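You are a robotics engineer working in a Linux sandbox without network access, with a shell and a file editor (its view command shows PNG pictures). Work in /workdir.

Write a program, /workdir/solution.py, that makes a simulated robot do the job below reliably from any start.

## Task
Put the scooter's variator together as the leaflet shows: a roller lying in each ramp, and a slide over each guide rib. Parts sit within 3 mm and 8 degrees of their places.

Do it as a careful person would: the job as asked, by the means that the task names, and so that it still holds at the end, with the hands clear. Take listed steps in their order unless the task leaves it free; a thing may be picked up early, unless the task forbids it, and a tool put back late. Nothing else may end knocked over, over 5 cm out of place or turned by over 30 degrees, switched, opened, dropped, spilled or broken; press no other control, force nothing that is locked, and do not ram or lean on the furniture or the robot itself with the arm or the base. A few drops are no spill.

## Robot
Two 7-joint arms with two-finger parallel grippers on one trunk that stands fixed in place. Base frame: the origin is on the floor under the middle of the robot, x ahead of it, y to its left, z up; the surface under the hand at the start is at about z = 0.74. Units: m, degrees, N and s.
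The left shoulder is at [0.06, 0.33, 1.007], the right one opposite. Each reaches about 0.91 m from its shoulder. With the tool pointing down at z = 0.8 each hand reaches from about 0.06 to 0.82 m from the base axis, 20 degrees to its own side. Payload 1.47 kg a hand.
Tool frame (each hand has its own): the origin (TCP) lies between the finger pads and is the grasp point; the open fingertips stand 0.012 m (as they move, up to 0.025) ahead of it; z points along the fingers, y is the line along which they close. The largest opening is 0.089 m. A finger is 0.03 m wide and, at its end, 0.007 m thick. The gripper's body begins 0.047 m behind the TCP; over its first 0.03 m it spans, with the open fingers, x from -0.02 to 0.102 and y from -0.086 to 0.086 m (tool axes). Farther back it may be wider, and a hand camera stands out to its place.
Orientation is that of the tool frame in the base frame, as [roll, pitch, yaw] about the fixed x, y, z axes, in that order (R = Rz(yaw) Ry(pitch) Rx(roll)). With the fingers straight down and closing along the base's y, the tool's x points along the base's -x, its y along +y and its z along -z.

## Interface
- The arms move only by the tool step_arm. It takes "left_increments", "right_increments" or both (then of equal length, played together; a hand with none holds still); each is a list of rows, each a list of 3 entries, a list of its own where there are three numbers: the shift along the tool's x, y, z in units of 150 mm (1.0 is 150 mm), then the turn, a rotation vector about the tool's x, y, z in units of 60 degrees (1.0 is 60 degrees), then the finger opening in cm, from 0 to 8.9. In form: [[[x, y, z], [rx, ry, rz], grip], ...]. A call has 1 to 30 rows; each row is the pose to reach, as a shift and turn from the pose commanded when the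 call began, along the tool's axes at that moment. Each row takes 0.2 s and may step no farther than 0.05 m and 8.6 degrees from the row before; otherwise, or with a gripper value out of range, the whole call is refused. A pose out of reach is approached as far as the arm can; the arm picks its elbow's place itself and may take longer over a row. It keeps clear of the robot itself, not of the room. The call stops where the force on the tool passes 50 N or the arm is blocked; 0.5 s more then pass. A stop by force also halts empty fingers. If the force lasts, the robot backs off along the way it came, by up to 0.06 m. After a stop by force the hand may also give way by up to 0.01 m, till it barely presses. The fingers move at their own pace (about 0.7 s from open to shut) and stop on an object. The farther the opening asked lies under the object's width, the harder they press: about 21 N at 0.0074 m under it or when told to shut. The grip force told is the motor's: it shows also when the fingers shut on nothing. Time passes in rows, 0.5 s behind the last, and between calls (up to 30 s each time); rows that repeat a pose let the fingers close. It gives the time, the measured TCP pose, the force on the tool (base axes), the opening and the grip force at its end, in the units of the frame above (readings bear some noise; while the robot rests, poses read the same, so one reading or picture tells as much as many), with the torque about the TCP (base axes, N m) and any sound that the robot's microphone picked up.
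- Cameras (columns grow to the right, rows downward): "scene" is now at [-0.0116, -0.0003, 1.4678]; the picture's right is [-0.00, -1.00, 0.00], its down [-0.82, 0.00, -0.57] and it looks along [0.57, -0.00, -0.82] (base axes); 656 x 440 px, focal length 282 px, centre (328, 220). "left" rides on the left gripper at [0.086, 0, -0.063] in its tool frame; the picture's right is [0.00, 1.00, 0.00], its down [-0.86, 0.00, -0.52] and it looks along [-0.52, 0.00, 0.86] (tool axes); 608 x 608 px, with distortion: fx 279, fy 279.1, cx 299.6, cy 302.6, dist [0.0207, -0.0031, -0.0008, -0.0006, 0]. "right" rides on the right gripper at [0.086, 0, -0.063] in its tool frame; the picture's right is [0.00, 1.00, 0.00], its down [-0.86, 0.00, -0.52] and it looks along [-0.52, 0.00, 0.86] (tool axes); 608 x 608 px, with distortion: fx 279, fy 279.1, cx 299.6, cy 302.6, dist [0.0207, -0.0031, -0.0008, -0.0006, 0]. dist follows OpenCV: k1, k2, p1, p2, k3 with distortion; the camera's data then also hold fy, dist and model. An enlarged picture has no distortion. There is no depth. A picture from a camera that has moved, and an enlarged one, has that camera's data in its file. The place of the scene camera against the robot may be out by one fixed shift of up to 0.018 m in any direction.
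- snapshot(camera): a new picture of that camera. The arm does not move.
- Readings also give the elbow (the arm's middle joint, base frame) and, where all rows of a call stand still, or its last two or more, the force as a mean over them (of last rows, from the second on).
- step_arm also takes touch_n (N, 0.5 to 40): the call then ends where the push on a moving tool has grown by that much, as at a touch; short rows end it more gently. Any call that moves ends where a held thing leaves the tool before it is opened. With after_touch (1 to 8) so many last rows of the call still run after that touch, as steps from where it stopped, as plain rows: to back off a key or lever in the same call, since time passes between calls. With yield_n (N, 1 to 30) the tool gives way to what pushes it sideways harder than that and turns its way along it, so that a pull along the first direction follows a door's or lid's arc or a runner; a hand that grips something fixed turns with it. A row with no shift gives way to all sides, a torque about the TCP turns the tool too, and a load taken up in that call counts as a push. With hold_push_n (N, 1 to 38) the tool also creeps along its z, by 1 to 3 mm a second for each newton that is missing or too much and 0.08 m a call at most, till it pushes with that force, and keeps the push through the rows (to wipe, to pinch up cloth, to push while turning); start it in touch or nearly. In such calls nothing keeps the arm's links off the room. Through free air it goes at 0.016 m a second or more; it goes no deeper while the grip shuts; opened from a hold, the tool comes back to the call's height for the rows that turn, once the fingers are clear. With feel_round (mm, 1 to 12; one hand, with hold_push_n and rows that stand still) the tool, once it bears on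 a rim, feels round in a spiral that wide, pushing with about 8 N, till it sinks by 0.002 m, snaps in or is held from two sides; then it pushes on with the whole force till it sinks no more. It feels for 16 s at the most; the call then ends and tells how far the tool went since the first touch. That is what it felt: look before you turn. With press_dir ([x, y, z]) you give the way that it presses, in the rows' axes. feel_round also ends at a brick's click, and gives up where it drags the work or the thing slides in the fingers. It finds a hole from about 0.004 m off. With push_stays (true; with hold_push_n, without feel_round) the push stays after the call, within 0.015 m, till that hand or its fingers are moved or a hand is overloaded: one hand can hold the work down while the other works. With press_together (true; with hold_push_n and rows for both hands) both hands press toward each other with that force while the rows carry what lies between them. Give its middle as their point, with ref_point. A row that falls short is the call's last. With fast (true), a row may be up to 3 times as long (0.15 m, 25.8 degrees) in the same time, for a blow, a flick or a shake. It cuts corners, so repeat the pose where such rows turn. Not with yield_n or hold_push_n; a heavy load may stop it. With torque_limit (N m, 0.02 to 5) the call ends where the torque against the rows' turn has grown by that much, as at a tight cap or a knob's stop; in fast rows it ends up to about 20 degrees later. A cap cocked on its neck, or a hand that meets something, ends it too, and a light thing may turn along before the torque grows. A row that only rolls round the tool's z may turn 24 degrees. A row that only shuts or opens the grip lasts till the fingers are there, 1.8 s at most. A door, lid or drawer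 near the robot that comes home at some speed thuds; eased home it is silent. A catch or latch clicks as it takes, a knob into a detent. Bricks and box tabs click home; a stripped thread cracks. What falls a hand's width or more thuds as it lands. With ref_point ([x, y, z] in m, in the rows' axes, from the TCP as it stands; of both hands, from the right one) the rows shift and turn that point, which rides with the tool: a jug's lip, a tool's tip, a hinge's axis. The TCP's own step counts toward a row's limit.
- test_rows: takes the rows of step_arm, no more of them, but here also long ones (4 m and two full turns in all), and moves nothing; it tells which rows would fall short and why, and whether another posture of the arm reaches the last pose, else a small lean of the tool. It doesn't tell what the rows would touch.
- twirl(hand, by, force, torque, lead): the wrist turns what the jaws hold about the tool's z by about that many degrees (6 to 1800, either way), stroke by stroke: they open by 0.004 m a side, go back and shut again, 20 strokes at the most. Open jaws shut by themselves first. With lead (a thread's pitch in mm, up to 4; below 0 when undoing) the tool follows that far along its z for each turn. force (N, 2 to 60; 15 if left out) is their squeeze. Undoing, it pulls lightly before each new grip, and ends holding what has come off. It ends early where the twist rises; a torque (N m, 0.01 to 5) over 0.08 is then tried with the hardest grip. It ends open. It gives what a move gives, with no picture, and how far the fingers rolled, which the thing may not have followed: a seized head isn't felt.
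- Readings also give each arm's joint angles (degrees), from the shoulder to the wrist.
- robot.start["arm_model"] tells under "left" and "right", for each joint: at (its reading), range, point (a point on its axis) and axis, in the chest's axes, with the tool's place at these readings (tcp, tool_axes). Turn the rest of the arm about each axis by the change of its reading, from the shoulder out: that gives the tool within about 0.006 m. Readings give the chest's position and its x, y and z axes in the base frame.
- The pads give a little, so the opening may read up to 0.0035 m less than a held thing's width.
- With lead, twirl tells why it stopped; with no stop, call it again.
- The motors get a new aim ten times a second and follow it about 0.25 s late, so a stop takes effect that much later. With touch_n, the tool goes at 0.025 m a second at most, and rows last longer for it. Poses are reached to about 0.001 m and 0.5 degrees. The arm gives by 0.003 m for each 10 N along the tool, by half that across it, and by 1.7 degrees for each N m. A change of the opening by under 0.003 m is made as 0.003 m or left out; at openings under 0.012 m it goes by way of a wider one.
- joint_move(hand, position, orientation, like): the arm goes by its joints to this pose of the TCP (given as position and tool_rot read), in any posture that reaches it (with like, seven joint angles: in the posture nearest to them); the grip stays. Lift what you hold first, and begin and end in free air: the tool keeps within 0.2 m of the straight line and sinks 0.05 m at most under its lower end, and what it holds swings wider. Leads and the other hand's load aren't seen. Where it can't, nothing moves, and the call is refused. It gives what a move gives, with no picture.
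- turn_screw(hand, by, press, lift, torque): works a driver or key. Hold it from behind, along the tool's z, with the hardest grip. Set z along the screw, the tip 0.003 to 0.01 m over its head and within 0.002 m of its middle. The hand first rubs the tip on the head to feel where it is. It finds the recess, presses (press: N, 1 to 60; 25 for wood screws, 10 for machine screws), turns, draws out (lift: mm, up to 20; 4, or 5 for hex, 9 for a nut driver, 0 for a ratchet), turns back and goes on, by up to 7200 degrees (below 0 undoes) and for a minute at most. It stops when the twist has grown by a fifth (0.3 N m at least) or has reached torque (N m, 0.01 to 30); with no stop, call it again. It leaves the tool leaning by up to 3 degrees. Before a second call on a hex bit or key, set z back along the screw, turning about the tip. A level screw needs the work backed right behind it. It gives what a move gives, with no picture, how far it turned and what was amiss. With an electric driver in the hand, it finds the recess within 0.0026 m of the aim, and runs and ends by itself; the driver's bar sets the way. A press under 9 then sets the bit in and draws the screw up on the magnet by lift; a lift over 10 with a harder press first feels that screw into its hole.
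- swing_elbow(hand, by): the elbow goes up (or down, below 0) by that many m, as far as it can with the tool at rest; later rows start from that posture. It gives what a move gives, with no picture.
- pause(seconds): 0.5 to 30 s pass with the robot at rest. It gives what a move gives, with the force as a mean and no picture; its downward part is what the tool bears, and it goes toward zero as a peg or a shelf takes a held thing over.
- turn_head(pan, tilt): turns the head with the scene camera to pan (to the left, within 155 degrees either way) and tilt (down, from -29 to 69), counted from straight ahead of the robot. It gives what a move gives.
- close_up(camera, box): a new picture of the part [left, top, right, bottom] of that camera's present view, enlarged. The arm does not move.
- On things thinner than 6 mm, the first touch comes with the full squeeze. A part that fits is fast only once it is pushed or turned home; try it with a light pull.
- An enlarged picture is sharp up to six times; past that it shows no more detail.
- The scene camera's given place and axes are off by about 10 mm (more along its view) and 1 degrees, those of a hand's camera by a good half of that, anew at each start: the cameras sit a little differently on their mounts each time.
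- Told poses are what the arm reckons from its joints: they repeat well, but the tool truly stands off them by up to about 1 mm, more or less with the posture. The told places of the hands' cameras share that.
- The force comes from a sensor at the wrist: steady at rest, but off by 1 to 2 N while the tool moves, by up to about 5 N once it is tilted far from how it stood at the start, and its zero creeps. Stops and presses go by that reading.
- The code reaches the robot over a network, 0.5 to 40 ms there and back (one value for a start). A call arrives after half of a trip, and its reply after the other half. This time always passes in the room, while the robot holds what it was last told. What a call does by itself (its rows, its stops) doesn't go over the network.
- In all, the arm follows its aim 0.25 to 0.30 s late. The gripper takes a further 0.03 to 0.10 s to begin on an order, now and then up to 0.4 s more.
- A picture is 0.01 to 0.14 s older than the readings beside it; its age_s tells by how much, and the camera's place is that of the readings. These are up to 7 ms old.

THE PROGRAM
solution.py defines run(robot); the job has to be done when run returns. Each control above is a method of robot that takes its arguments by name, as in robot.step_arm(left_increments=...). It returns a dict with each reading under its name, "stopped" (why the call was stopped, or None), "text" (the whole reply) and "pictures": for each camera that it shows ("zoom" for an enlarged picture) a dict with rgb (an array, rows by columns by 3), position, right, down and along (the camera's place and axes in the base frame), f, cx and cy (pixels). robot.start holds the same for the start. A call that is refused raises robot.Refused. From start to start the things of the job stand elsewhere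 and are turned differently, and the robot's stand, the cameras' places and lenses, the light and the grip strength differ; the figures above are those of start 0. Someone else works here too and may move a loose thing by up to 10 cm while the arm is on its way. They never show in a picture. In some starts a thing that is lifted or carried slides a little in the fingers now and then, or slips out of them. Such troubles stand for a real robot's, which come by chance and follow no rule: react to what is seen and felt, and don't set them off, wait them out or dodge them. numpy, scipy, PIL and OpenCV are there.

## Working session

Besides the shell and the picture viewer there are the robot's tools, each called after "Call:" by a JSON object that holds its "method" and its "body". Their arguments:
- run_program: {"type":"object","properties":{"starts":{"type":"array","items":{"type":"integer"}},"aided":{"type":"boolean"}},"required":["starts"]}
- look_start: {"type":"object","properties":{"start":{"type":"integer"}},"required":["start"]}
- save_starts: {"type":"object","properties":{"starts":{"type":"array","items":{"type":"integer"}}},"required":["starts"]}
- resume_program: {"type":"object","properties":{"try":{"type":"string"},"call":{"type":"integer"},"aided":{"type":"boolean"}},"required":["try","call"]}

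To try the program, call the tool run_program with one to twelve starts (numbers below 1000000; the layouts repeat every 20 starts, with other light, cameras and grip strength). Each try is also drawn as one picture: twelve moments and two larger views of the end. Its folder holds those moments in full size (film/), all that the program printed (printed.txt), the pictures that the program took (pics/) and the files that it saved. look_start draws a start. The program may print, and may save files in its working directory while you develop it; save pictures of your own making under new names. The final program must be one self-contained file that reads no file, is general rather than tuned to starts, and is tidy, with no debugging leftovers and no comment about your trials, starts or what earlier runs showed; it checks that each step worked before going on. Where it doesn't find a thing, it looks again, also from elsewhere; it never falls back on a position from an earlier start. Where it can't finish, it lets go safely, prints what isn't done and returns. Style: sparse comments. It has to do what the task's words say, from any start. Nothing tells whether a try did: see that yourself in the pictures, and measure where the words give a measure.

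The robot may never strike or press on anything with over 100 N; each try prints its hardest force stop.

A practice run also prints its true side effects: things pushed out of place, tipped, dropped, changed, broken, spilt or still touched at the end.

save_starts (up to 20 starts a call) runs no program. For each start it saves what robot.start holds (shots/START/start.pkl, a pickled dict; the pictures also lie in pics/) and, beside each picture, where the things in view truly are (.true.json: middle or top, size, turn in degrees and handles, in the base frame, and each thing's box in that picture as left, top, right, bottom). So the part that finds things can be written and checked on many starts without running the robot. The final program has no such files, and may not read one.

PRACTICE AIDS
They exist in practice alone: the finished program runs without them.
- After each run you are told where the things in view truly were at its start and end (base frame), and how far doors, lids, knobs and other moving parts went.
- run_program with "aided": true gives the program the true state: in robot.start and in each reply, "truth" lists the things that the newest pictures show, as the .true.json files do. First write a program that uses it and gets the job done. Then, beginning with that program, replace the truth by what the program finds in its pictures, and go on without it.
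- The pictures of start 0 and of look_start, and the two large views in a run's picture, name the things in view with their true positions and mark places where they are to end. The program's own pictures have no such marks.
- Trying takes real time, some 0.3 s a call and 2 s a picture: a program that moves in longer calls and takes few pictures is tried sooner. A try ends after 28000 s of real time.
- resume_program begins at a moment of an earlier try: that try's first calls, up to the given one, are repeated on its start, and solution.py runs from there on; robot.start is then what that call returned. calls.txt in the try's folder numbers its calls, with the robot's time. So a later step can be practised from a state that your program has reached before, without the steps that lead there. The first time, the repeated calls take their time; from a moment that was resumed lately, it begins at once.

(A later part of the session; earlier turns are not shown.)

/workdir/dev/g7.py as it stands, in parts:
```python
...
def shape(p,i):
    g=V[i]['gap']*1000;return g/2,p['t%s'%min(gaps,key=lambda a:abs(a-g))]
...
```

```bash
cd /workdir && cat dev/x_log.py dev/e5.py dev/geo.py
```

```text
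import pickle
np.set_printoptions(suppress=True,precision=2,linewidth=160)
LOG=[]
CAM=vec(86,0,-63)
CAMR=np.array([[0,1,0],[-.8562,0,-.5167],[-.5167,0,.8562]]).T
def shot(a,pt=None,rad=None,box=None,tag=''):
    if pt is not None:
        c=CAMR.T@(a.pose.local(np.array(pt))-CAM)
        u=299.6+279*c[0]/c[2];v=302.6+279*c[1]/c[2];h=min(300,max(51,279*rad/c[2]))
        u=np.clip(u,h,608-h);v=np.clip(v,h,608-h)
        box=[int(u-h),int(v-h),int(u-h)+int(2*h),int(v-h)+int(2*h)]
    if box is None: r=a.robot.snapshot(camera=a.name);pic=r['pictures'][a.name]
    else: r=a.robot.close_up(camera=a.name,box=box);pic=r['pictures']['zoom']
    LOG.append(dict(pic=pic,p=a.pose.p/1000,R=a.pose.R,gap=a.gap/1000,hand=a.name,tag=tag,truth=r.get('truth'),q=a.joints,box=box))
    pickle.dump(LOG,open('log.pkl','wb'))
def st(a,t='',ref=None):
    print(t,a.name,a.reply['t'],a.pose.p if ref is None else (a.pose.p-ref.p,turn_of(ref.R.T@a.pose.R)),a.joints.round(0),a.force,round(a.gap,1),a.squeeze,a.reply['stopped'] or '')
def view(a,pt,yaw,tilt,dist,off=(0,0,0)):
    R=hand_axes(yaw,tilt);P=Pose(R,np.array(pt)-R@(CAM+CAMR[:,2]*dist)+off)
    if not a.chain.reaches(P): print('no reach',yaw,tilt,dist,a.chain.solve(P));return False
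    a.move(P,rest=5);return True
def sc(robot,box,tag):
    r=robot.close_up(camera='scene',box=box) if box else robot.snapshot(camera='scene')
    p=r['pictures']['zoom' if box else 'scene'];LOG.append(dict(pic=p,tag=tag,truth=r['truth'],box=box));return p,r['truth']
def pr(p,P):
    q=(P-p['position']*1000)@np.array([p['right'],p['down'],p['along']]).T
    return q[...,:2]/q[...,2:]*p['f']+[p['cx'],p['cy']]
def run(robot):
    L=Arm(robot,'left');A=Arm(robot,'right')
    park={L:Pose(hand_axes(60),[290,560,1060]),A:Pose(hand_axes(-60),[290,-560,1060])}
    for a in park: a.move(park[a]);st(a)
    robot.turn_head(pan=0,tilt=54)
    p,truth=sc(robot,None,'wide')
    X,Y=np.meshgrid(np.arange(150,1000,3),np.arange(-700,700,3));uv=pr(p,np.dstack([X,Y,0*X+748])).astype('f4')
    im=cv2.remap(p['rgb'],uv[...,0],uv[...,1],cv2.INTER_LINEAR).astype(float)
    m=((im[...,0]>2*im[...,1])&(im[...,0]>45)).astype('u1');m=cv2.morphologyEx(cv2.morphologyEx(m,cv2.MORPH_OPEN,np.ones((3,3))),cv2.MORPH_CLOSE,np.ones((19,19)))
    rs=[cv2.minAreaRect(c) for c in cv2.findContours(m,cv2.RETR_EXTERNAL,cv2.CHAIN_APPROX_SIMPLE)[0]]
    r=min(rs,key=lambda r:abs(max(r[1])*3-170)+abs(min(r[1])*3-150)+abs(r[0][1]*3-700)/5)
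    H=vec(150+3*r[0][0],-700+3*r[0][1],780);print(H)
    def box(P): 
        q=pr(p,P);return [int(v) for v in np.r_[q.min(0),q.max(0)]]
    sc(robot,box(H+np.array([[x,y,-30] for x in(-120,120) for y in (-120,120)])),'base')
    for x0,x1 in ((170,520),(470,900)):
        for y0,y1 in ((-500,30),(-30,500)):
            sc(robot,box(np.array([[x,H[1]+y,750] for x in(x0,x1) for y in (y0,y1)])),'tile')
    rng=np.random.default_rng(int(H[0]*100))
    parts=[t for t in truth if t['name'] in('green roller','white slide','steel sleeve','ramp plate')]
    for a,sg in ((L,1),(A,-1)):
        P=Pose(hand_axes(30*sg),H+[-200,170*sg,150])
        for g in (70,18):
            a.opening=g;a.move(P,rest=3);shot(a,box=[100,190,500,590] if g>30 else [200,290,400,490],tag='F')
        a.opening=89
        hd=heading(H-a.chain.shoulder)
        for yaw,tilt in ((hd+sg*60,0),(hd+sg*90,0),(hd+sg*130,15),(hd+sg*160,20)):
            if view(a,H,yaw,tilt,230): st(a);shot(a,H,100,tag='H');break
        n=0
        for t in parts:
            c=np.array(t['centre'])*1000
            if (c[1]>H[1]/2)!=(sg>0): continue
            if t['name']=='green roller':
                n+=1
                if n>3 and not t['tilt']: continue
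            c=c+rng.normal(0,3,3);hd=heading(c-a.chain.shoulder)
            for yaw,tilt in ((hd+sg*rng.uniform(30,90),0),(hd+sg*130,15),(hd+sg*160,30)):
                if c[0]>770: break
                if view(a,c,yaw,tilt,230): shot(a,c,{'ramp plate':70,'steel sleeve':45}.get(t['name'],35),tag='P');LOG[-1]['part']=t;break
        a.move(a.pose.shifted(EZ*60));a.move(park[a])
    pickle.dump(LOG,open('log.pkl','wb'))
import numpy as np, cv2, pickle
from scipy.spatial.transform import Rotation as Rot
from scipy.optimize import least_squares
from scipy.ndimage import map_coordinates
np.set_printoptions(suppress=True,precision=2,linewidth=160)
def load(run,tag): return [l for l in pickle.load(open(f'/workdir/runs/{run}/log.pkl','rb')) if l['tag']==tag]
def cam(l,ex,d=None):
    p=l['pic'];R=np.array([p['right'],p['down'],p['along']]).T
    u,_,vt=np.linalg.svd(R);R=u@vt
    c=p['position']*1000+R@ex[:3]; R=R@Rot.from_rotvec(ex[3:6],degrees=True).as_matrix()
    if d is not None: c=c+d
    return c,R,p['f']*(1+(ex[6]/100 if len(ex)>6 else 0)),p['cx']-.5,p['cy']-.5
def proj(C,P):
    q=(P-C[0])@C[1]
    return q[...,:2]/q[...,2:]*C[2]+[C[3],C[4]]
def circle(r,z,n=None,a0=0,a1=360):
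    n=n or 48
    a=np.radians(a0+(np.arange(n)+.5)/n*(a1-a0));c,s=np.cos(a),np.sin(a)
    return np.c_[r*c,r*s,z+0*a,-s,c,0*a]
def line(a,b,n=8):
    a=np.array(a,float);b=np.array(b,float);t=(np.arange(n)+1)/(n+1)
    return np.c_[a+t[:,None]*(b-a),np.tile((b-a)/np.linalg.norm(b-a),(n,1))]
def xf(E,R,t=0): return np.c_[E[:,:3]@R.T+t,E[:,3:]@R.T]
def rz(a): return Rot.from_euler('z',a,degrees=True).as_matrix()
def mirror(E): return np.r_[E,E*[1,-1,1,1,-1,1]]
def search(img,uv,n,rng,thr=3):
    s=np.arange(-rng-2,rng+2.01,.5);t=np.c_[-n[:,1],n[:,0]]
    prof=0
    for k in (-2,0,2):
        g=(uv+k*t)[:,None]+s[None,:,None]*n[:,None]
        prof=prof+cv2.remap(img,g[...,0].astype('f4'),g[...,1].astype('f4'),cv2.INTER_CUBIC,borderMode=cv2.BORDER_REPLICATE)/3
    g=np.linalg.norm(prof[:,2:]-prof[:,:-2],axis=2);s=s[1:-1]
    pk=(g[:,1:-1]>=g[:,2:])&(g[:,1:-1]>g[:,:-2])&(g[:,1:-1]>thr)
    sc=pk*np.sqrt(g[:,1:-1])*np.exp(-.5*(s[1:-1]/(rng*.6))**2)
    i=sc.argmax(1)+1;r=np.arange(len(i));ok=sc.max(1)>0
    a,b,c=g[r,i-1],g[r,i],g[r,i+1]
    off=s[i]+.5*.5*(a-c)/np.minimum(a-2*b+c,-1e-6)*ok
    h,w=img.shape[:2];ok&=(uv>3).all(1)&(uv<[w-4,h-4]).all(1)
    return off,ok
def visible(inside,P,eye,start=.6):
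    d=eye-P;d/=np.linalg.norm(d,axis=1)[:,None]
    s=np.r_[np.arange(start,10,.3),np.arange(10,90,.8)]
    return ~inside(P[:,None]+s[None,:,None]*d[:,None]).any(1)
class Fit:
    """par: dict name->value; model(par,eye)->E ; inside(par,P); pose(par,i)->(R,t); cams(par,i)"""
    def __init__(s,views,par,model,inside,pose,cams,prior={}):
        s.__dict__.update(locals());s.imgs=[cv2.GaussianBlur(l['pic']['rgb'].astype('f4'),(0,0),.8) for l in views];s.p0=dict(par)
    def geom(s,par,i):
        R,t=s.pose(par,i);C=s.cams(par,i);eye=R.T@(C[0]-t);E=s.model(par,eye)
        return E,xf(E,R,t),C,eye
    def step(s,free,rng):
        obs=[]
        for i in range(len(s.views)):
            E,W,C,eye=s.geom(s.par,i);uv=proj(C,W[:,:3]);t=proj(C,W[:,:3]+.01*W[:,3:])-uv
            tn=np.linalg.norm(t,axis=1);t/=tn[:,None];n=np.c_[-t[:,1],t[:,0]]
            off,ok=search(s.imgs[i],uv,n,rng);ok&=visible(lambda P:s.inside(s.par,P),E[:,:3],eye)&(tn>.2*np.median(tn))
            obs.append((ok,uv+off[:,None]*n,n))
        def res(x,pri=True):
            par=dict(s.par);par.update(zip(free,x));out=[]
            for i,(ok,q,n) in enumerate(obs):
                _,W,C,_=s.geom(par,i);out.append(((proj(C,W[ok,:3])-q[ok])*n[ok]).sum(1))
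            r=np.concatenate(out)
            if not pri: return r
            c=max(.4,rng/5);r=np.sign(r)*c*np.sqrt(np.log1p((r/c)**2))
            return np.r_[r,[(par[k]-s.p0[k])/s.prior.get(k,s.prior.get(k.split('_')[0],5)) for k in free]]
        o=least_squares(res,[s.par[k] for k in free],max_nfev=6,method='trf',diff_step=None)
        s.par.update(zip(free,o.x));r=res(o.x,False)
        print('rng',rng,'n',len(r),'med',np.median(abs(r)).round(3),'in1',(abs(r)<1).mean().round(2))
    def show(s,keys=None): print({k:round(float(v),2) for k,v in s.par.items() if (keys is None or k in keys)})
    def draw(s,idx,crop=None,zoom=1,cols=3):
        ims=[]
        for i in idx:
            im=s.views[i]['pic']['rgb'][...,::-1].copy();E,W,C,eye=s.geom(s.par,i)
            im=cv2.resize(im,None,fx=zoom,fy=zoom,interpolation=cv2.INTER_CUBIC)
            uv=(proj(C,W[:,:3])[visible(lambda P:s.inside(s.par,P),E[:,:3],eye)]+.5)*zoom-.5
            for u,v in uv: cv2.circle(im,(int(u*16),int(v*16)),14,(255,0,255),-1,cv2.LINE_AA,4)
            if crop:
                c=((uv.min(0)+uv.max(0))/2);im=cv2.getRectSubPix(im,(crop,crop),tuple(np.round(c)+.5))
            ims.append(im)
        while len(ims)%cols: ims.append(ims[0]*0)
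        cv2.imwrite('/tmp/m.png',np.vstack([np.hstack(ims[k:k+cols]) for k in range(0,len(ims),cols)]))
```

View /workdir/start0/pics/000_scene.png

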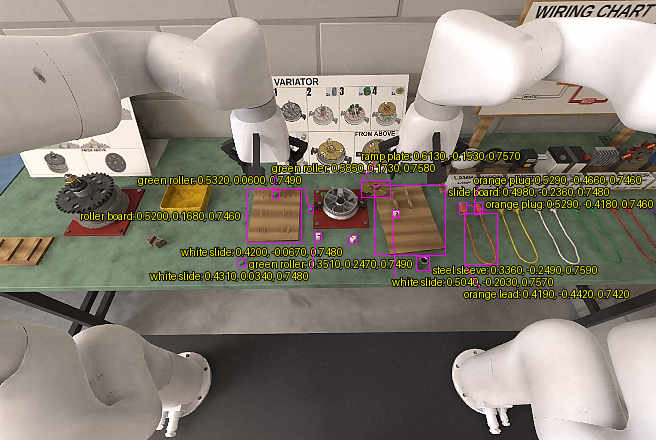

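```bash
cd /workdir && cat > dev/ds.py <<'E'
import pickle,cv2,numpy as np,sys,glob
def load(s,tag=None,run='007'):
    L=pickle.load(open(f'/workdir/runs/{run}_start{s}/log.pkl','rb'))
    return [l for l in L if tag is None or l['tag'] in tag]
STARTS=[0,2,3,6,9,12,14,15,17,18]
def mont(ims,cols,size=None,out='/tmp/m.png'):
    if size: ims=[cv2.resize(i,(size,int(size*i.shape[0]/i.shape[1])),interpolation=cv2.INTER_AREA) for i in ims]
    h=max(i.shape[0] for i in ims);w=max(i.shape[1] for i in ims)
    ims=[np.pad(i,((0,h-i.shape[0]),(0,w-i.shape[1]),(0,0))) for i in ims]
    while len(ims)%cols: ims.append(ims[0]*0)
    cv2.imwrite(out,np.vstack([np.hstack(ims[k:k+cols]) for k in range(0,len(ims),cols)])[...,::-1])
E
cd dev && python3 -c "
from ds import *
L=load(15,['wide','base','tile']);print([(l['pic']['rgb'].shape,l['pic']['f']) for l in L])
mont([l['pic']['rgb'] for l in L],2)
for t in L[0]['truth']: print(t)
" | cut -c1-250
```

```text
[((440, 656, 3), 338.8), ((440, 656, 3), 1935.9), ((440, 656, 3), 841.8), ((440, 656, 3), 851.5), ((440, 656, 3), 1058.3), ((440, 656, 3), 1073.7)]
{'name': 'green roller', 'centre': [0.557, 0.159, 0.749], 'size': [0.018, 0.014, 0.018], 'yaw': 86.0, 'tilt': 0, 'foot_top_z': [0.74, 0.758]}
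{'name': 'green roller', 'centre': [0.419, 0.097, 0.758], 'size': [0.018, 0.014, 0.018], 'yaw': -108.0, 'tilt': 0, 'foot_top_z': [0.749, 0.767]}
{'name': 'green roller', 'centre': [0.486, -0.143, 0.749], 'size': [0.018, 0.014, 0.018], 'yaw': -122.0, 'tilt': 113, 'foot_top_z': [0.737, 0.76]}
{'name': 'green roller', 'centre': [0.411, 0.078, 0.747], 'size': [0.018, 0.014, 0.018], 'yaw': -168.0, 'tilt': 90, 'foot_top_z': [0.74, 0.754]}
{'name': 'green roller', 'centre': [0.291, 0.161, 0.749], 'size': [0.018, 0.014, 0.018], 'yaw': 86.0, 'tilt': 0, 'foot_top_z': [0.74, 0.758]}
{'name': 'green roller', 'centre': [0.298, 0.018, 0.749], 'size': [0.018, 0.014, 0.018], 'yaw': 49.0, 'tilt': 0, 'foot_top_z': [0.74, 0.758]}
{'name': 'steel sleeve', 'centre': [0.358, -0.102, 0.759], 'size': [0.024, 0.023, 0.038], 'yaw': 20.0, 'tilt': 0, 'foot_top_z': [0.74, 0.778]}
{'name': 'ramp plate', 'centre': [0.424, -0.336, 0.753], 'size': [0.091, 0.092, 0.014], 'yaw': -65.0, 'tilt': 8, 'foot_top_z': [0.738, 0.768]}
{'name': 'white slide', 'centre': [0.576, -0.003, 0.746], 'size': [0.012, 0.018, 0.017], 'yaw': -76.0, 'tilt': 90, 'foot_top_z': [0.74, 0.752]}
{'name': 'white slide', 'centre': [0.356, -0.051, 0.748], 'size': [0.012, 0.018, 0.017], 'yaw': -112.0, 'tilt': 0, 'foot_top_z': [0.74, 0.757]}
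{'name': 'white slide', 'centre': [0.272, -0.168, 0.748], 'size': [0.012, 0.018, 0.017], 'yaw': 176.0, 'tilt': 0, 'foot_top_z': [0.74, 0.757]}
{'name': 'dust cover', 'centre': [0.487, 0.705, 0.867], 'size': [0.042, 0.042, 0.012], 'yaw': -90.0, 'tilt': 0, 'foot_top_z': [0.861, 0.873]}
{'name': 'perished brown damper', 'centre': [0.367, 0.505, 0.753], 'size': [0.024, 0.052, 0.026], 'yaw': -20.0, 'tilt': 0, 'foot_top_z': [0.74, 0.766]}
{'name': 'yellow lead', 'centre': [0.369, -0.558, 0.742], 'corners': [[0.298, -0.54, 0.742], [0.299, -0.575, 0.742], [0.459, -0.582, 0.746], [0.459, -0.534, 0.746]], 'top_z': 0.746}
{'name': 'sprocket carrier', 'centre': [0.487, 0.705, 0.836], 'size': [0.152, 0.15, 0.05], 'yaw': -90.0, 'tilt': 0, 'foot_top_z': [0.811, 0.861]}
{'name': 'orange lead', 'centre': [0.369, -0.442, 0.742], 'corners': [[0.298, -0.424, 0.742], [0.299, -0.459, 0.742], [0.459, -0.466, 0.746], [0.459, -0.418, 0.746]], 'top_z': 0.746}
```

View /tmp/m.png

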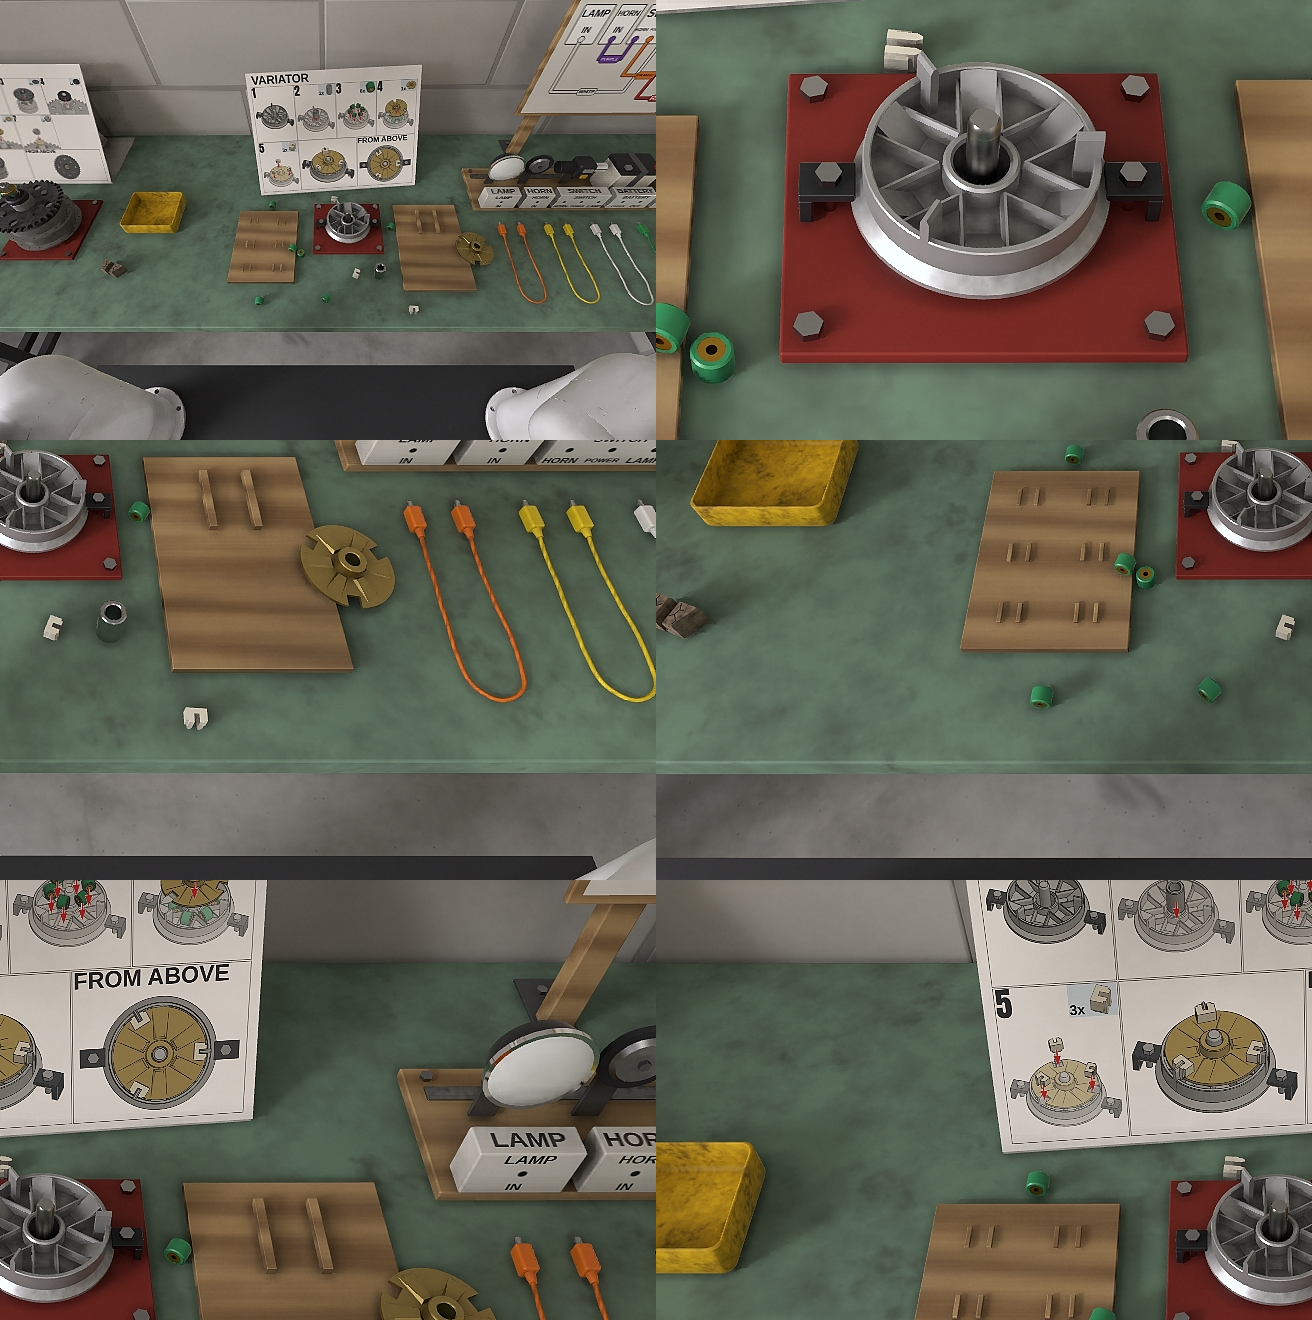

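```bash
cd /workdir/dev && python3 -c "
from ds import *
L=sum([load(s,['P']) for s in STARTS],[]);print(len(L))
L.sort(key=lambda l:l['part']['name'])
mont([l['pic']['rgb'] for l in L],10,150)
" | cut -c1-250
```

```text
89
```

View /tmp/m.png

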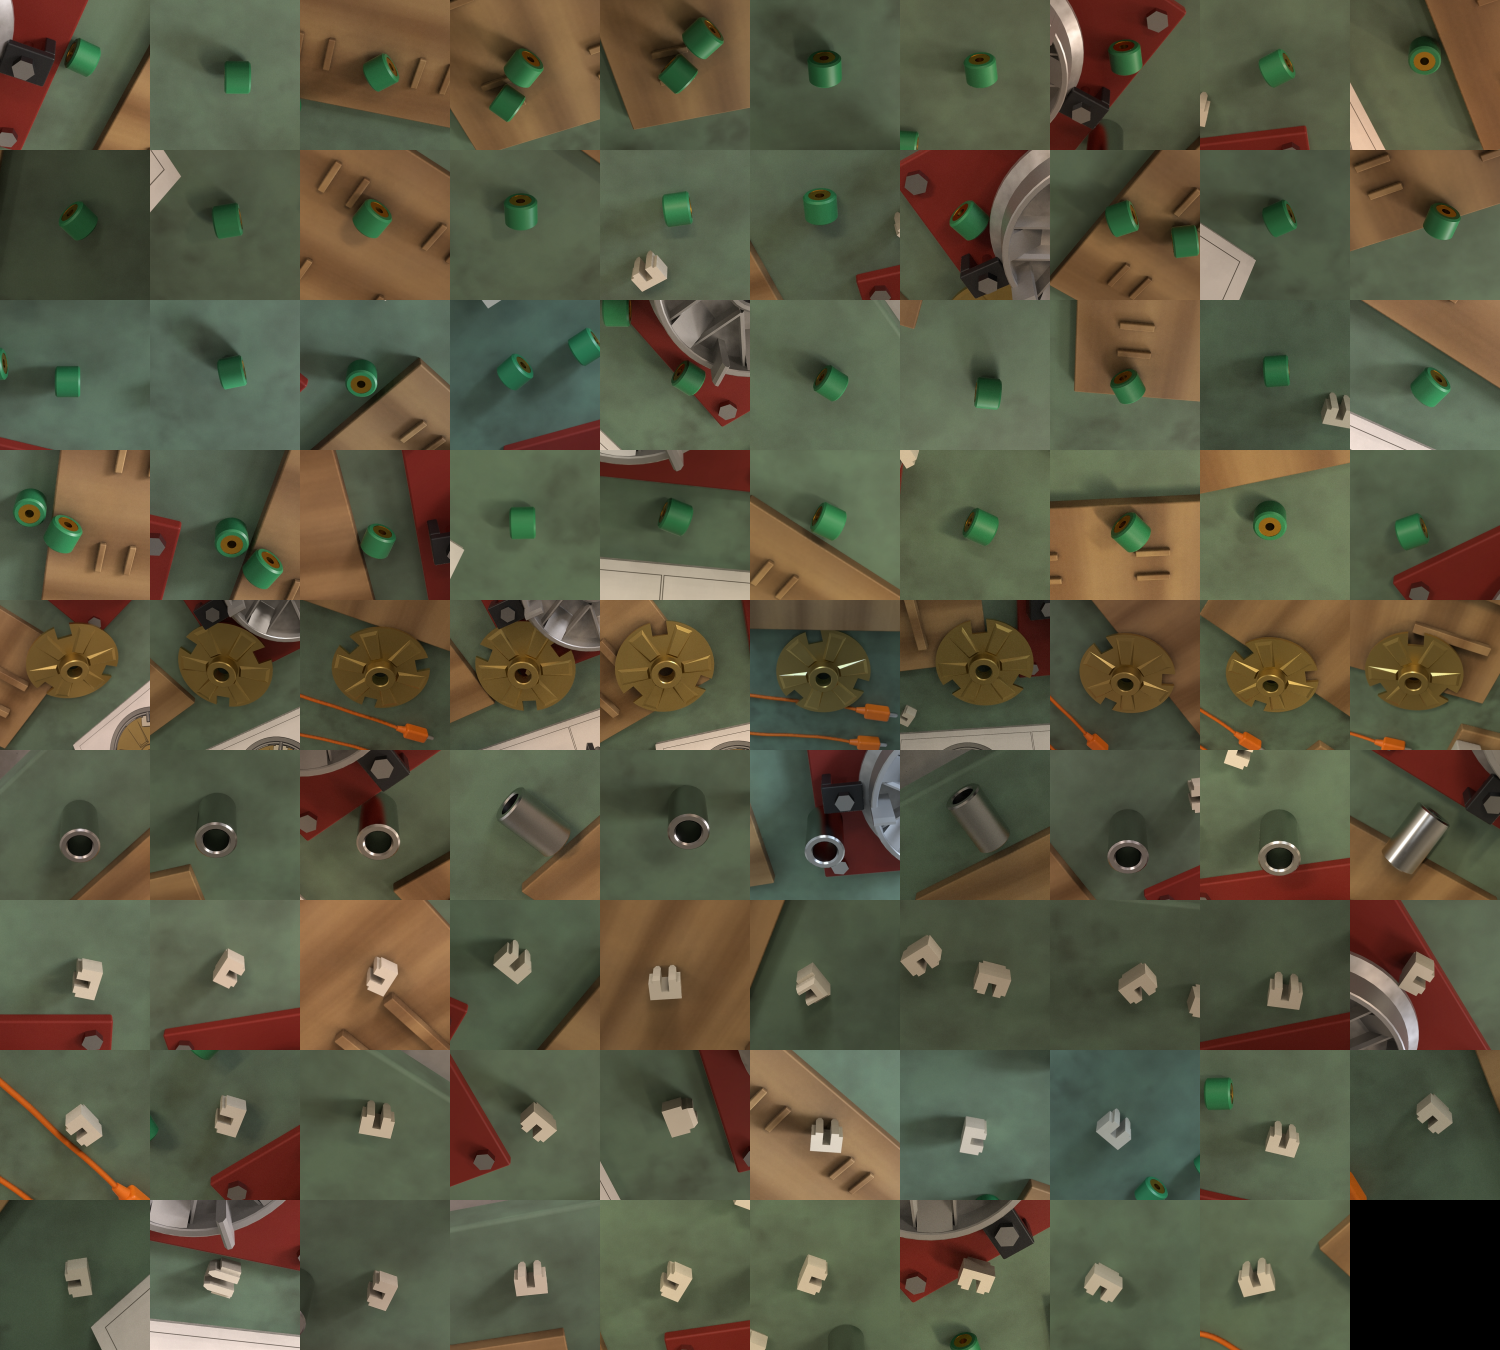

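```bash
cd /workdir/dev && wc -l g*.py && grep -l "slot\|stem" g*.py; for f in g3 g4 g5 g6 g7 g8; do echo "## $f"; sed -n '/^def model/,/^def pose/p' $f.py | cut -c1-260 | head -34; done
```

```text
   12 g1.py
   11 g2.py
   30 g3.py
   32 g4.py
   23 g5.py
   21 g6.py
   20 g7.py
   20 g8.py
   39 g9.py
   81 geo.py
  289 total
## g3
def model(p,eye):
    g=type('o',(),p)
    E=[circle(g.Ro,g.zr,90),circle(g.Ri,g.zr,90),circle(g.Hi,g.zh),circle(g.Ho,g.zh),circle(g.Rs,g.zs,24),circle(g.Rk,g.zk,90),circle(g.Ro,g.zc,90)]
    for k in range(6):
        E.append(xf(np.r_[mirror(np.r_[line([20,g.gi,g.zw],[46,g.gi,g.zw]),line([20,g.go,g.zw],[46,g.go,g.zw])]),line([g.rf,-7,g.zf],[g.rf,7,g.zf],6)],rz(30+60*k)))
    for k in range(3):
        E.append(xf(mirror(np.r_[line([g.r0,g.rtt,g.zt],[g.r1,g.rtt,g.zt]),line([g.r0,g.rt,g.zt2],[g.r1,g.rt,g.zt2]),line([g.r0,g.rt,42],[g.r0,g.rt,g.zt2]),line([g.r1,g.rt,42],[g.r1,g.rt,g.zt2])]),rz(120*k)))
    a=np.degrees(np.arctan2(eye[1],eye[0]));d=np.hypot(*eye[:2]);b=np.degrees(np.arccos(min(1,7.4/d)))
    for s in(-1,1): E.append(xf(line([g.Rsp,0,45],[g.Rsp,0,66]),rz(a+s*b)))
    E+=[mirror(line([-80,g.by,g.zb],[80,g.by,g.zb],20))]
    return np.concatenate(E)
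def inside(p,P):
    g=type('o',(),p);r=np.hypot(P[...,0],P[...,1]);a=np.arctan2(P[...,1],P[...,0]);z=P[...,2];m=.15
    a6=(a%(np.pi/3))-np.pi/6;a3=(a+np.pi/3)%(2*np.pi/3)-np.pi/3
    y6=abs(r*np.sin(a6))
    return ((r<g.Ro-m)&(r>g.Ri+m)&(z<g.zr-m))|((r<g.Ro-m)&(z<g.zf-1))|((r<g.Ho)&(z<g.zh-m))|((r<g.Rsp-m)&(z<g.zs-3))|((r<g.Ri)&(r>16)&(y6>g.gi)&(y6<g.go)&(z<g.zw-m))|((r>g.r0+m)&(r<g.r1-m)&(abs(r*np.sin(a3))<g.rt-m)&(z<g.zt2))
pose=lambda p,i:(rz(p['yaw']),np.array([p['hx'],p['hy'],p['hz']]))
for i in range(len(V)):
    for k in range(3): par[f'd_{i}{k}']=0
cams=lambda p,i:cam(V[i],np.array([p[f'e{k}'] for k in range(7)]),np.array([p[f'd_{i}{k}'] for k in range(3)]))
if __name__=='__main__':
    F=Fit(V,par,model,inside,pose,cams,dict(d=.03,e6=.1))
    base=[k for k in par if k not in('hz','e6') and k[:2]!='d_']
    for r in (12,8,8,5,5,3,3): F.step(base,r)
    F.show(base)
    F.draw([0,2,4,7,9,10]);pickle.dump(F.par,open('h.pkl','wb'))
## g4
## g5
## g6
## g7
## g8
def model(p,eye):
    g=type('o',(),p);x0=-g.x1
    return mirror(np.r_[poly([[x0,0,g.H],[x0,g.yh,g.H],[g.xh,g.yh,g.H],[g.xh,g.yb,g.H],[g.x1,g.yb,g.H],[g.x1,g.ys,g.H],[g.xs,g.ys,g.H],[g.xs,0,g.H]]),
      poly([[x0,g.yh,g.H],[x0,g.yh,g.zh],[g.xh,g.yh,g.zh],[g.xh,g.yh,g.H]]),poly([[x0,g.yh,g.zh],[x0,g.yb,g.zh],[x0,g.yb,g.zc],[x0+g.cx,g.yb-g.cy,0],[x0+g.cx,0,0]]),
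      poly([[x0+g.cx,g.yb-g.cy,0],[g.x1,g.yb-g.cy,0],[g.x1,g.yb,g.zc],[g.x1,g.yb,g.H]]),poly([[g.x1,g.yb-g.cy,0],[g.x1,g.ys+g.ci,0],[g.x1,g.ys,g.zi],[g.x1,g.ys,g.H]]),poly([[x0,0,g.zc],[x0,g.yb,g.zc],[g.x1,g.yb,g.zc]]),line([g.xh,g.yh,g.zh],[g.xh,g.yb,g.zh],3)
def inside(p,P):
    g=type('o',(),p);x,y,z=P[...,0],abs(P[...,1]),P[...,2];m=.05
    return (x>-g.x1+m)&(z<g.H-m)&~((x>g.xs-m)&(y<g.ys+m))&(((x<g.xh-m)&(y<g.yh-m)&(z>g.zh+m))|((x<g.x1-m)&(y<g.yb-m)&(z>g.zc-.5)))
F=Fit(V,par,model,inside,lambda p,i:(rz(p['yaw']),np.array([p['x'],p['y'],p['z']])),lambda p,i:cam(V[i],EXT['left'],np.array([p[f'd_{i}.{k}'] for k in range(3)])),dict(d=.1))
for r in (12,8): F.step([k for k in par if k in('x','y','z','yaw') or k[:2]=='d_'],r)
for r in (8,6,4,3,2,2): F.step(list(par),r)
F.show([k for k in par if k[:2]!='d_']);im=cv2.imread('/tmp/m.png');F.draw([0,2,3,4,5,6],crop=304,cols=6);cv2.imwrite('/tmp/m.png',np.vstack([im,cv2.imread('/tmp/m.png')]))
```

```bash
cd /workdir/dev && python3 -c "
from ds import *
L=load(15,['F','H'])
mont([l['pic']['rgb'] for l in L],3,500)
"
```

```text
(no output)
```

View /tmp/m.png

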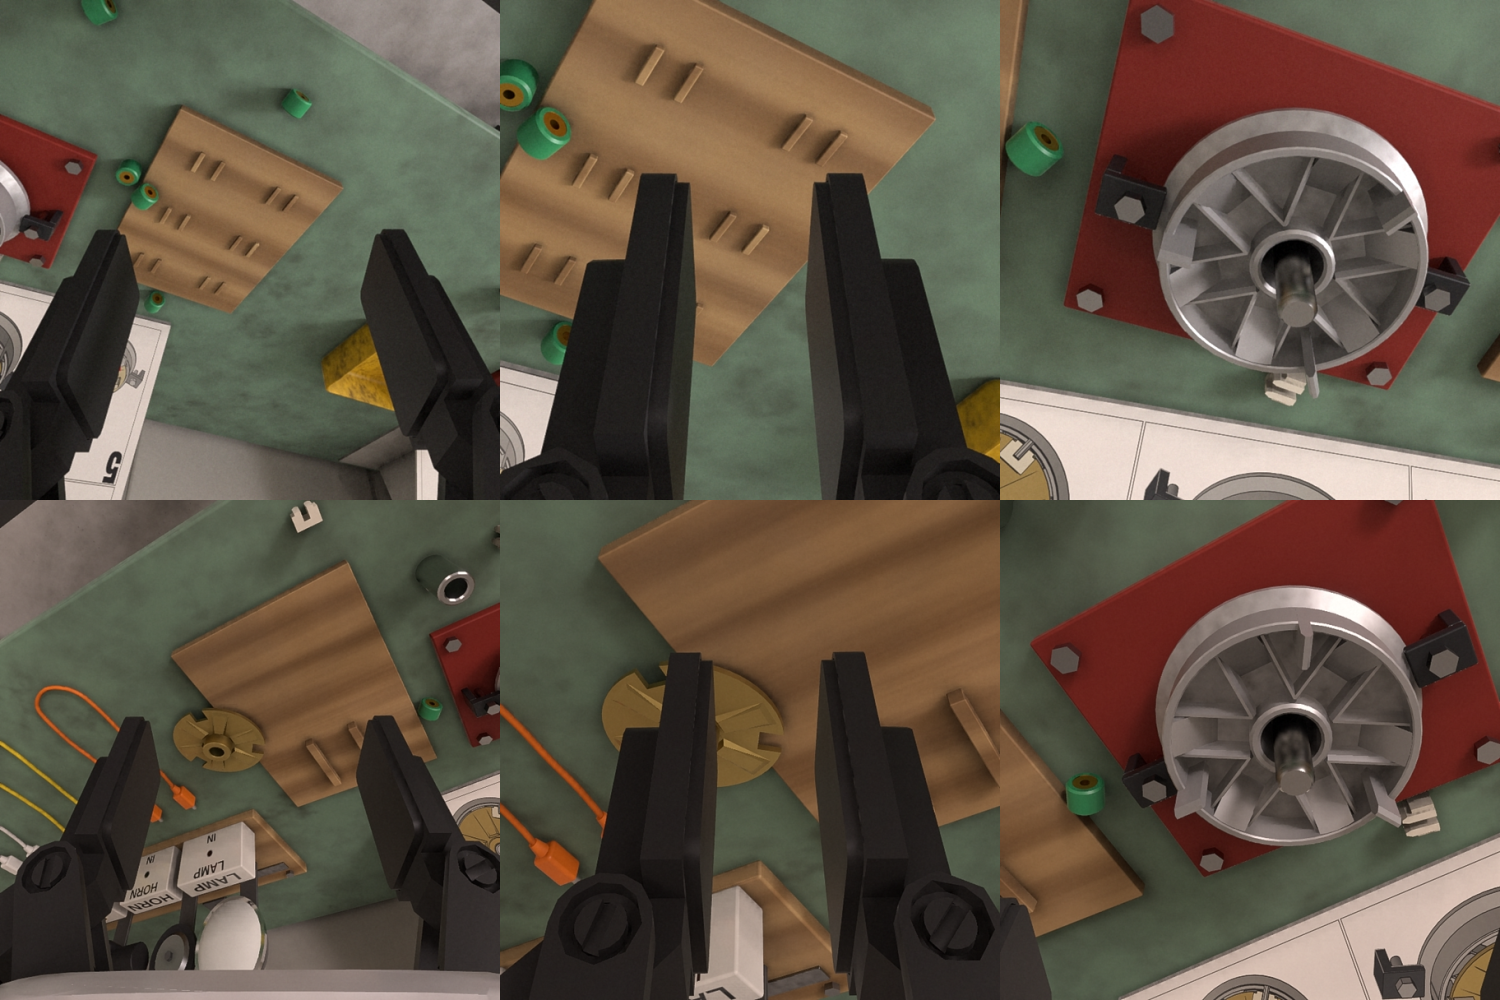

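```bash
cd /workdir/dev && cat g9.py | cut -c1-330; cat g7.py | cut -c1-300 | head -14; cat /workdir/shots/15/pics/000_scene.true.json | python3 -c "
import json,sys
d=json.load(sys.stdin)
for t in (d if isinstance(d,list) else d['things']):
    if 'board' in t['name'] or 'leaf' in t['name']: print(t)"
```

```text
from geo import *
from g6 import EXT
import io,contextlib
def poly(pts,n=4): return np.concatenate([line(a,b,n) for a,b in zip(pts[:-1],pts[1:])])
def sil(r,z0,z1,eye,n=8):
    a=np.degrees(np.arctan2(eye[1],eye[0]));b=np.degrees(np.arccos(min(1,r/np.hypot(*eye[:2]))))
    return np.concatenate([xf(line([r,0,z0],[r,0,z1],n),rz(a+s*b)) for s in(-1,1)])
def go(V,par,model,inside,idx,crop):
    for i in range(len(V)):
        for k in range(3): par[f'd_{i}.{k}']=0
    F=Fit(V,par,lambda p,e:model(type('o',(),p),e),lambda p,P:inside(type('o',(),p),np.hypot(P[...,0],P[...,1]),P[...,2]),lambda p,i:(Rot.from_euler('ZYX',[p['yaw'],p['b'],p['a']],degrees=True).as_matrix(),np.array([p['x'],p['y'],p['z']])),lambda p,i:cam(V[i],EXT[V[i]['hand']],np.array([p[f'd_{i}.{k}'] for k in range(3)])),dict(
    o=io.StringIO()
    with contextlib.redirect_stdout(o):
        for r in (25,20,20,12,12,8): F.step([k for k in par if k in('x','y','z','yaw','a','b') or k[:2]=='d_'],r)
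        for r in (8,6,4,3,2,2): F.step(list(par),r)
    print(o.getvalue().split('\n')[-2]);F.show([k for k in par if k[:2]!='d_']);F.draw(idx,crop=crop,cols=len(idx));return cv2.imread('/tmp/m.png')
def plate(g,eye):
    E=[circle(g.rb,g.zb),circle(g.rb2,g.zb2),circle(g.rh,g.zb),circle(g.rh2,g.zb3),circle(g.rb2,0),sil(g.rb2,1,g.zb2,eye)]
    for k in range(3):
        for z in(0,-g.t): E.append(xf(np.r_[circle(g.R,z,24,10,110),mirror(poly([[g.rn,0,z],[g.rn,g.yn,z],[45,g.yn2,z]]))],rz(120*k)))
    return np.concatenate(E)
a=go(load('004_start0','P')[:4],dict(x=613.5,y=-153,z=754,yaw=24,a=0,b=13,R=46,t=3,rn=33.6,yn=6.8,yn2=6.8,rb=13.3,zb=11,rb2=14.2,zb2=10,rh=8.6,rh2=7.5,zb3=10),plate,lambda g,r,z:((r<33)&(z<-.1)&(z>-g.t))|((r<g.R-.2)&(z<-.1)&(z>-g.t+.1))|((r<g.rb2-.1)&(r>g.rh2+.1)&(z<g.zb2)&(z>0)),[0,1,3],520)
b=go(load('004_start0','V')[:4],dict(x=336,y=-249,z=778,yaw=0,a=0,b=0,R=11.8,r1=10.8,r2=8.5,r3=7.4,c1=1,c2=1,L=37),lambda g,e:np.r_[circle(g.R,-g.c1),circle(g.r1,0),circle(g.r2,0),circle(g.r3,-g.c2),circle(g.R,-g.L),sil(g.R,-36,-2,e)],lambda g,r,z:(r<g.R-.1)&(r>g.r3+.1)&(z<-1)&(z>-38),[0,2],390)
c=go(load('005_start0','R')[:5],dict(x=351,y=247,z=749,yaw=28,a=90,b=0,R=9,r1=8,r2=6.2,r3=2.5,h=7,h1=6,h2=6.7),lambda g,e:np.concatenate([np.r_[circle(g.R,s*g.h1),circle(g.r1,s*g.h),circle(g.r2,s*g.h),circle(g.r3,s*g.h2)] for s in(1,-1)]+[sil(g.R,-6,6,e)]),lambda g,r,z:(r<g.R-.05)&(abs(z)<g.h-.05)&(r+abs(z)<g.R+g.h1-.1)&~((r<g.r
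cv2.imwrite('/tmp/m.png',np.vstack([a,np.hstack([b,c])]))
# bird's-eye views
def bird(l,c,yaw,z,w,h,s):
    u,v=np.meshgrid((np.arange(w*s)-w*s/2)/s,-(np.arange(h*s)-h*s/2)/s)
    P=np.dstack([u,v,0*u])@rz(yaw).T+[c[0],c[1],740+z];q=proj(cam(l,EXT[l['hand']]),P).astype('f4')
    im=cv2.remap(l['pic']['rgb'][...,::-1],q[...,0],q[...,1],cv2.INTER_CUBIC)
    for k in range(-140,141,10):
        cv2.line(im,(int(w*s/2+k*s),0),(int(w*s/2+k*s),14 if k%50==0 else 6),(0,255,255));cv2.line(im,(0,int(h*s/2+k*s)),(14 if k%50==0 else 6,int(h*s/2+k*s)),(0,255,255))
    return im
cv2.imwrite('/tmp/m2.png',np.hstack([bird(load('005_start0','B1')[0],(520,168),-89,11,180,260,3),bird(load('005_start0','B2')[0],(498,-236),-84,16,180,260,3),bird(load('003_start0','H')[7],(537,-35),-90,12,200,260,3)]))
V=load('003_start0','H');ex=EXT['left']
def tri(o):
    r=least_squares(lambda x:np.concatenate([proj(cam(V[i],ex),x)-uv for i,uv in o.items()]),[537,-35,770]);return r.x-[537,-35.4,740],abs(r.fun).max().round(1)
print('bolt',tri({0:(564,426),2:(128,450),7:(101,559)}),'clampbolt',tri({0:(70,286),7:(333,27),9:(66,280)}),'corner',tri({0:(590,443),2:(101,464),7:(67,591)}))
print('clamp in',tri({0:(117,238),2:(378,54),7:(367,77)}),'out',tri({0:(20,240),9:(10,241)}))
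from g6 import *
par=dict(hw=14.5,pw=13.5,y0=0.2,y1=2,y2=7,y3=13,bz=-14,bw=9,pz=-1,fz=-40)
gaps=[0,14,25,40,60,88.8]
for g,t in zip(gaps,[24,25,25,24,21,12]): par[f't{g}']=t
def shape(p,i):
    g=V[i]['gap']*1000;return g/2,p['t%s'%min(gaps,key=lambda a:abs(a-g))]
class FF(Fit):
    def geom(s,p,i):
        g=type('o',(),p);h,t=shape(p,i)
        E=np.r_[line([g.hw,g.y2,-3],[g.hw,g.y2,-18]),line([g.hw,g.y1,0],[g.hw,g.y2,0],5),line([g.pw,g.y0,g.pz],[g.pw,g.y1,g.pz],2),
         line([-12,g.y0,g.pz],[12,g.y0,g.pz]),line([-g.pw,g.y0,-4],[-g.pw,g.y0,-36]),line([g.pw,g.y0,-4],[g.pw,g.y0,-36]),line([g.bw,9,g.bz],[g.bw,g.y3,g.bz],4),line([g.bw,g.y3,g.bz],[g.bw,g.y3,-34]),line([g.hw,g.y1,g.fz],[g.hw,g.y2,g.fz],4)]
        E=mirror(E+[0,h,t,0,0,0])
        s.inside=lambda p,P:(abs(P[...,0])<g.pw-.3)&(abs(P[...,1])>h+g.y0+.05)&(abs(P[...,1])<h+g.y2-.2)&(P[...,2]<t+g.pz-.3)&(P[...,2]>t-39)
        C=toolcam(V[i]);C=(C[0]+[.3,0,.15]+[p[V[i]['hand']+k] for k in 'xyz'],)+C[1:]
{'name': 'roller board', 'centre': [0.437, 0.165, 0.746], 'size': [0.15, 0.2, 0.012], 'yaw': -90.0, 'tilt': 0, 'foot_top_z': [0.74, 0.752], 'box': [178, 178, 249, 265]}
{'name': 'slide board', 'centre': [0.437, -0.235, 0.748], 'size': [0.16, 0.24, 0.017], 'yaw': -90.0, 'tilt': 0, 'foot_top_z': [0.74, 0.757], 'box': [332, 144, 424, 235]}
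```

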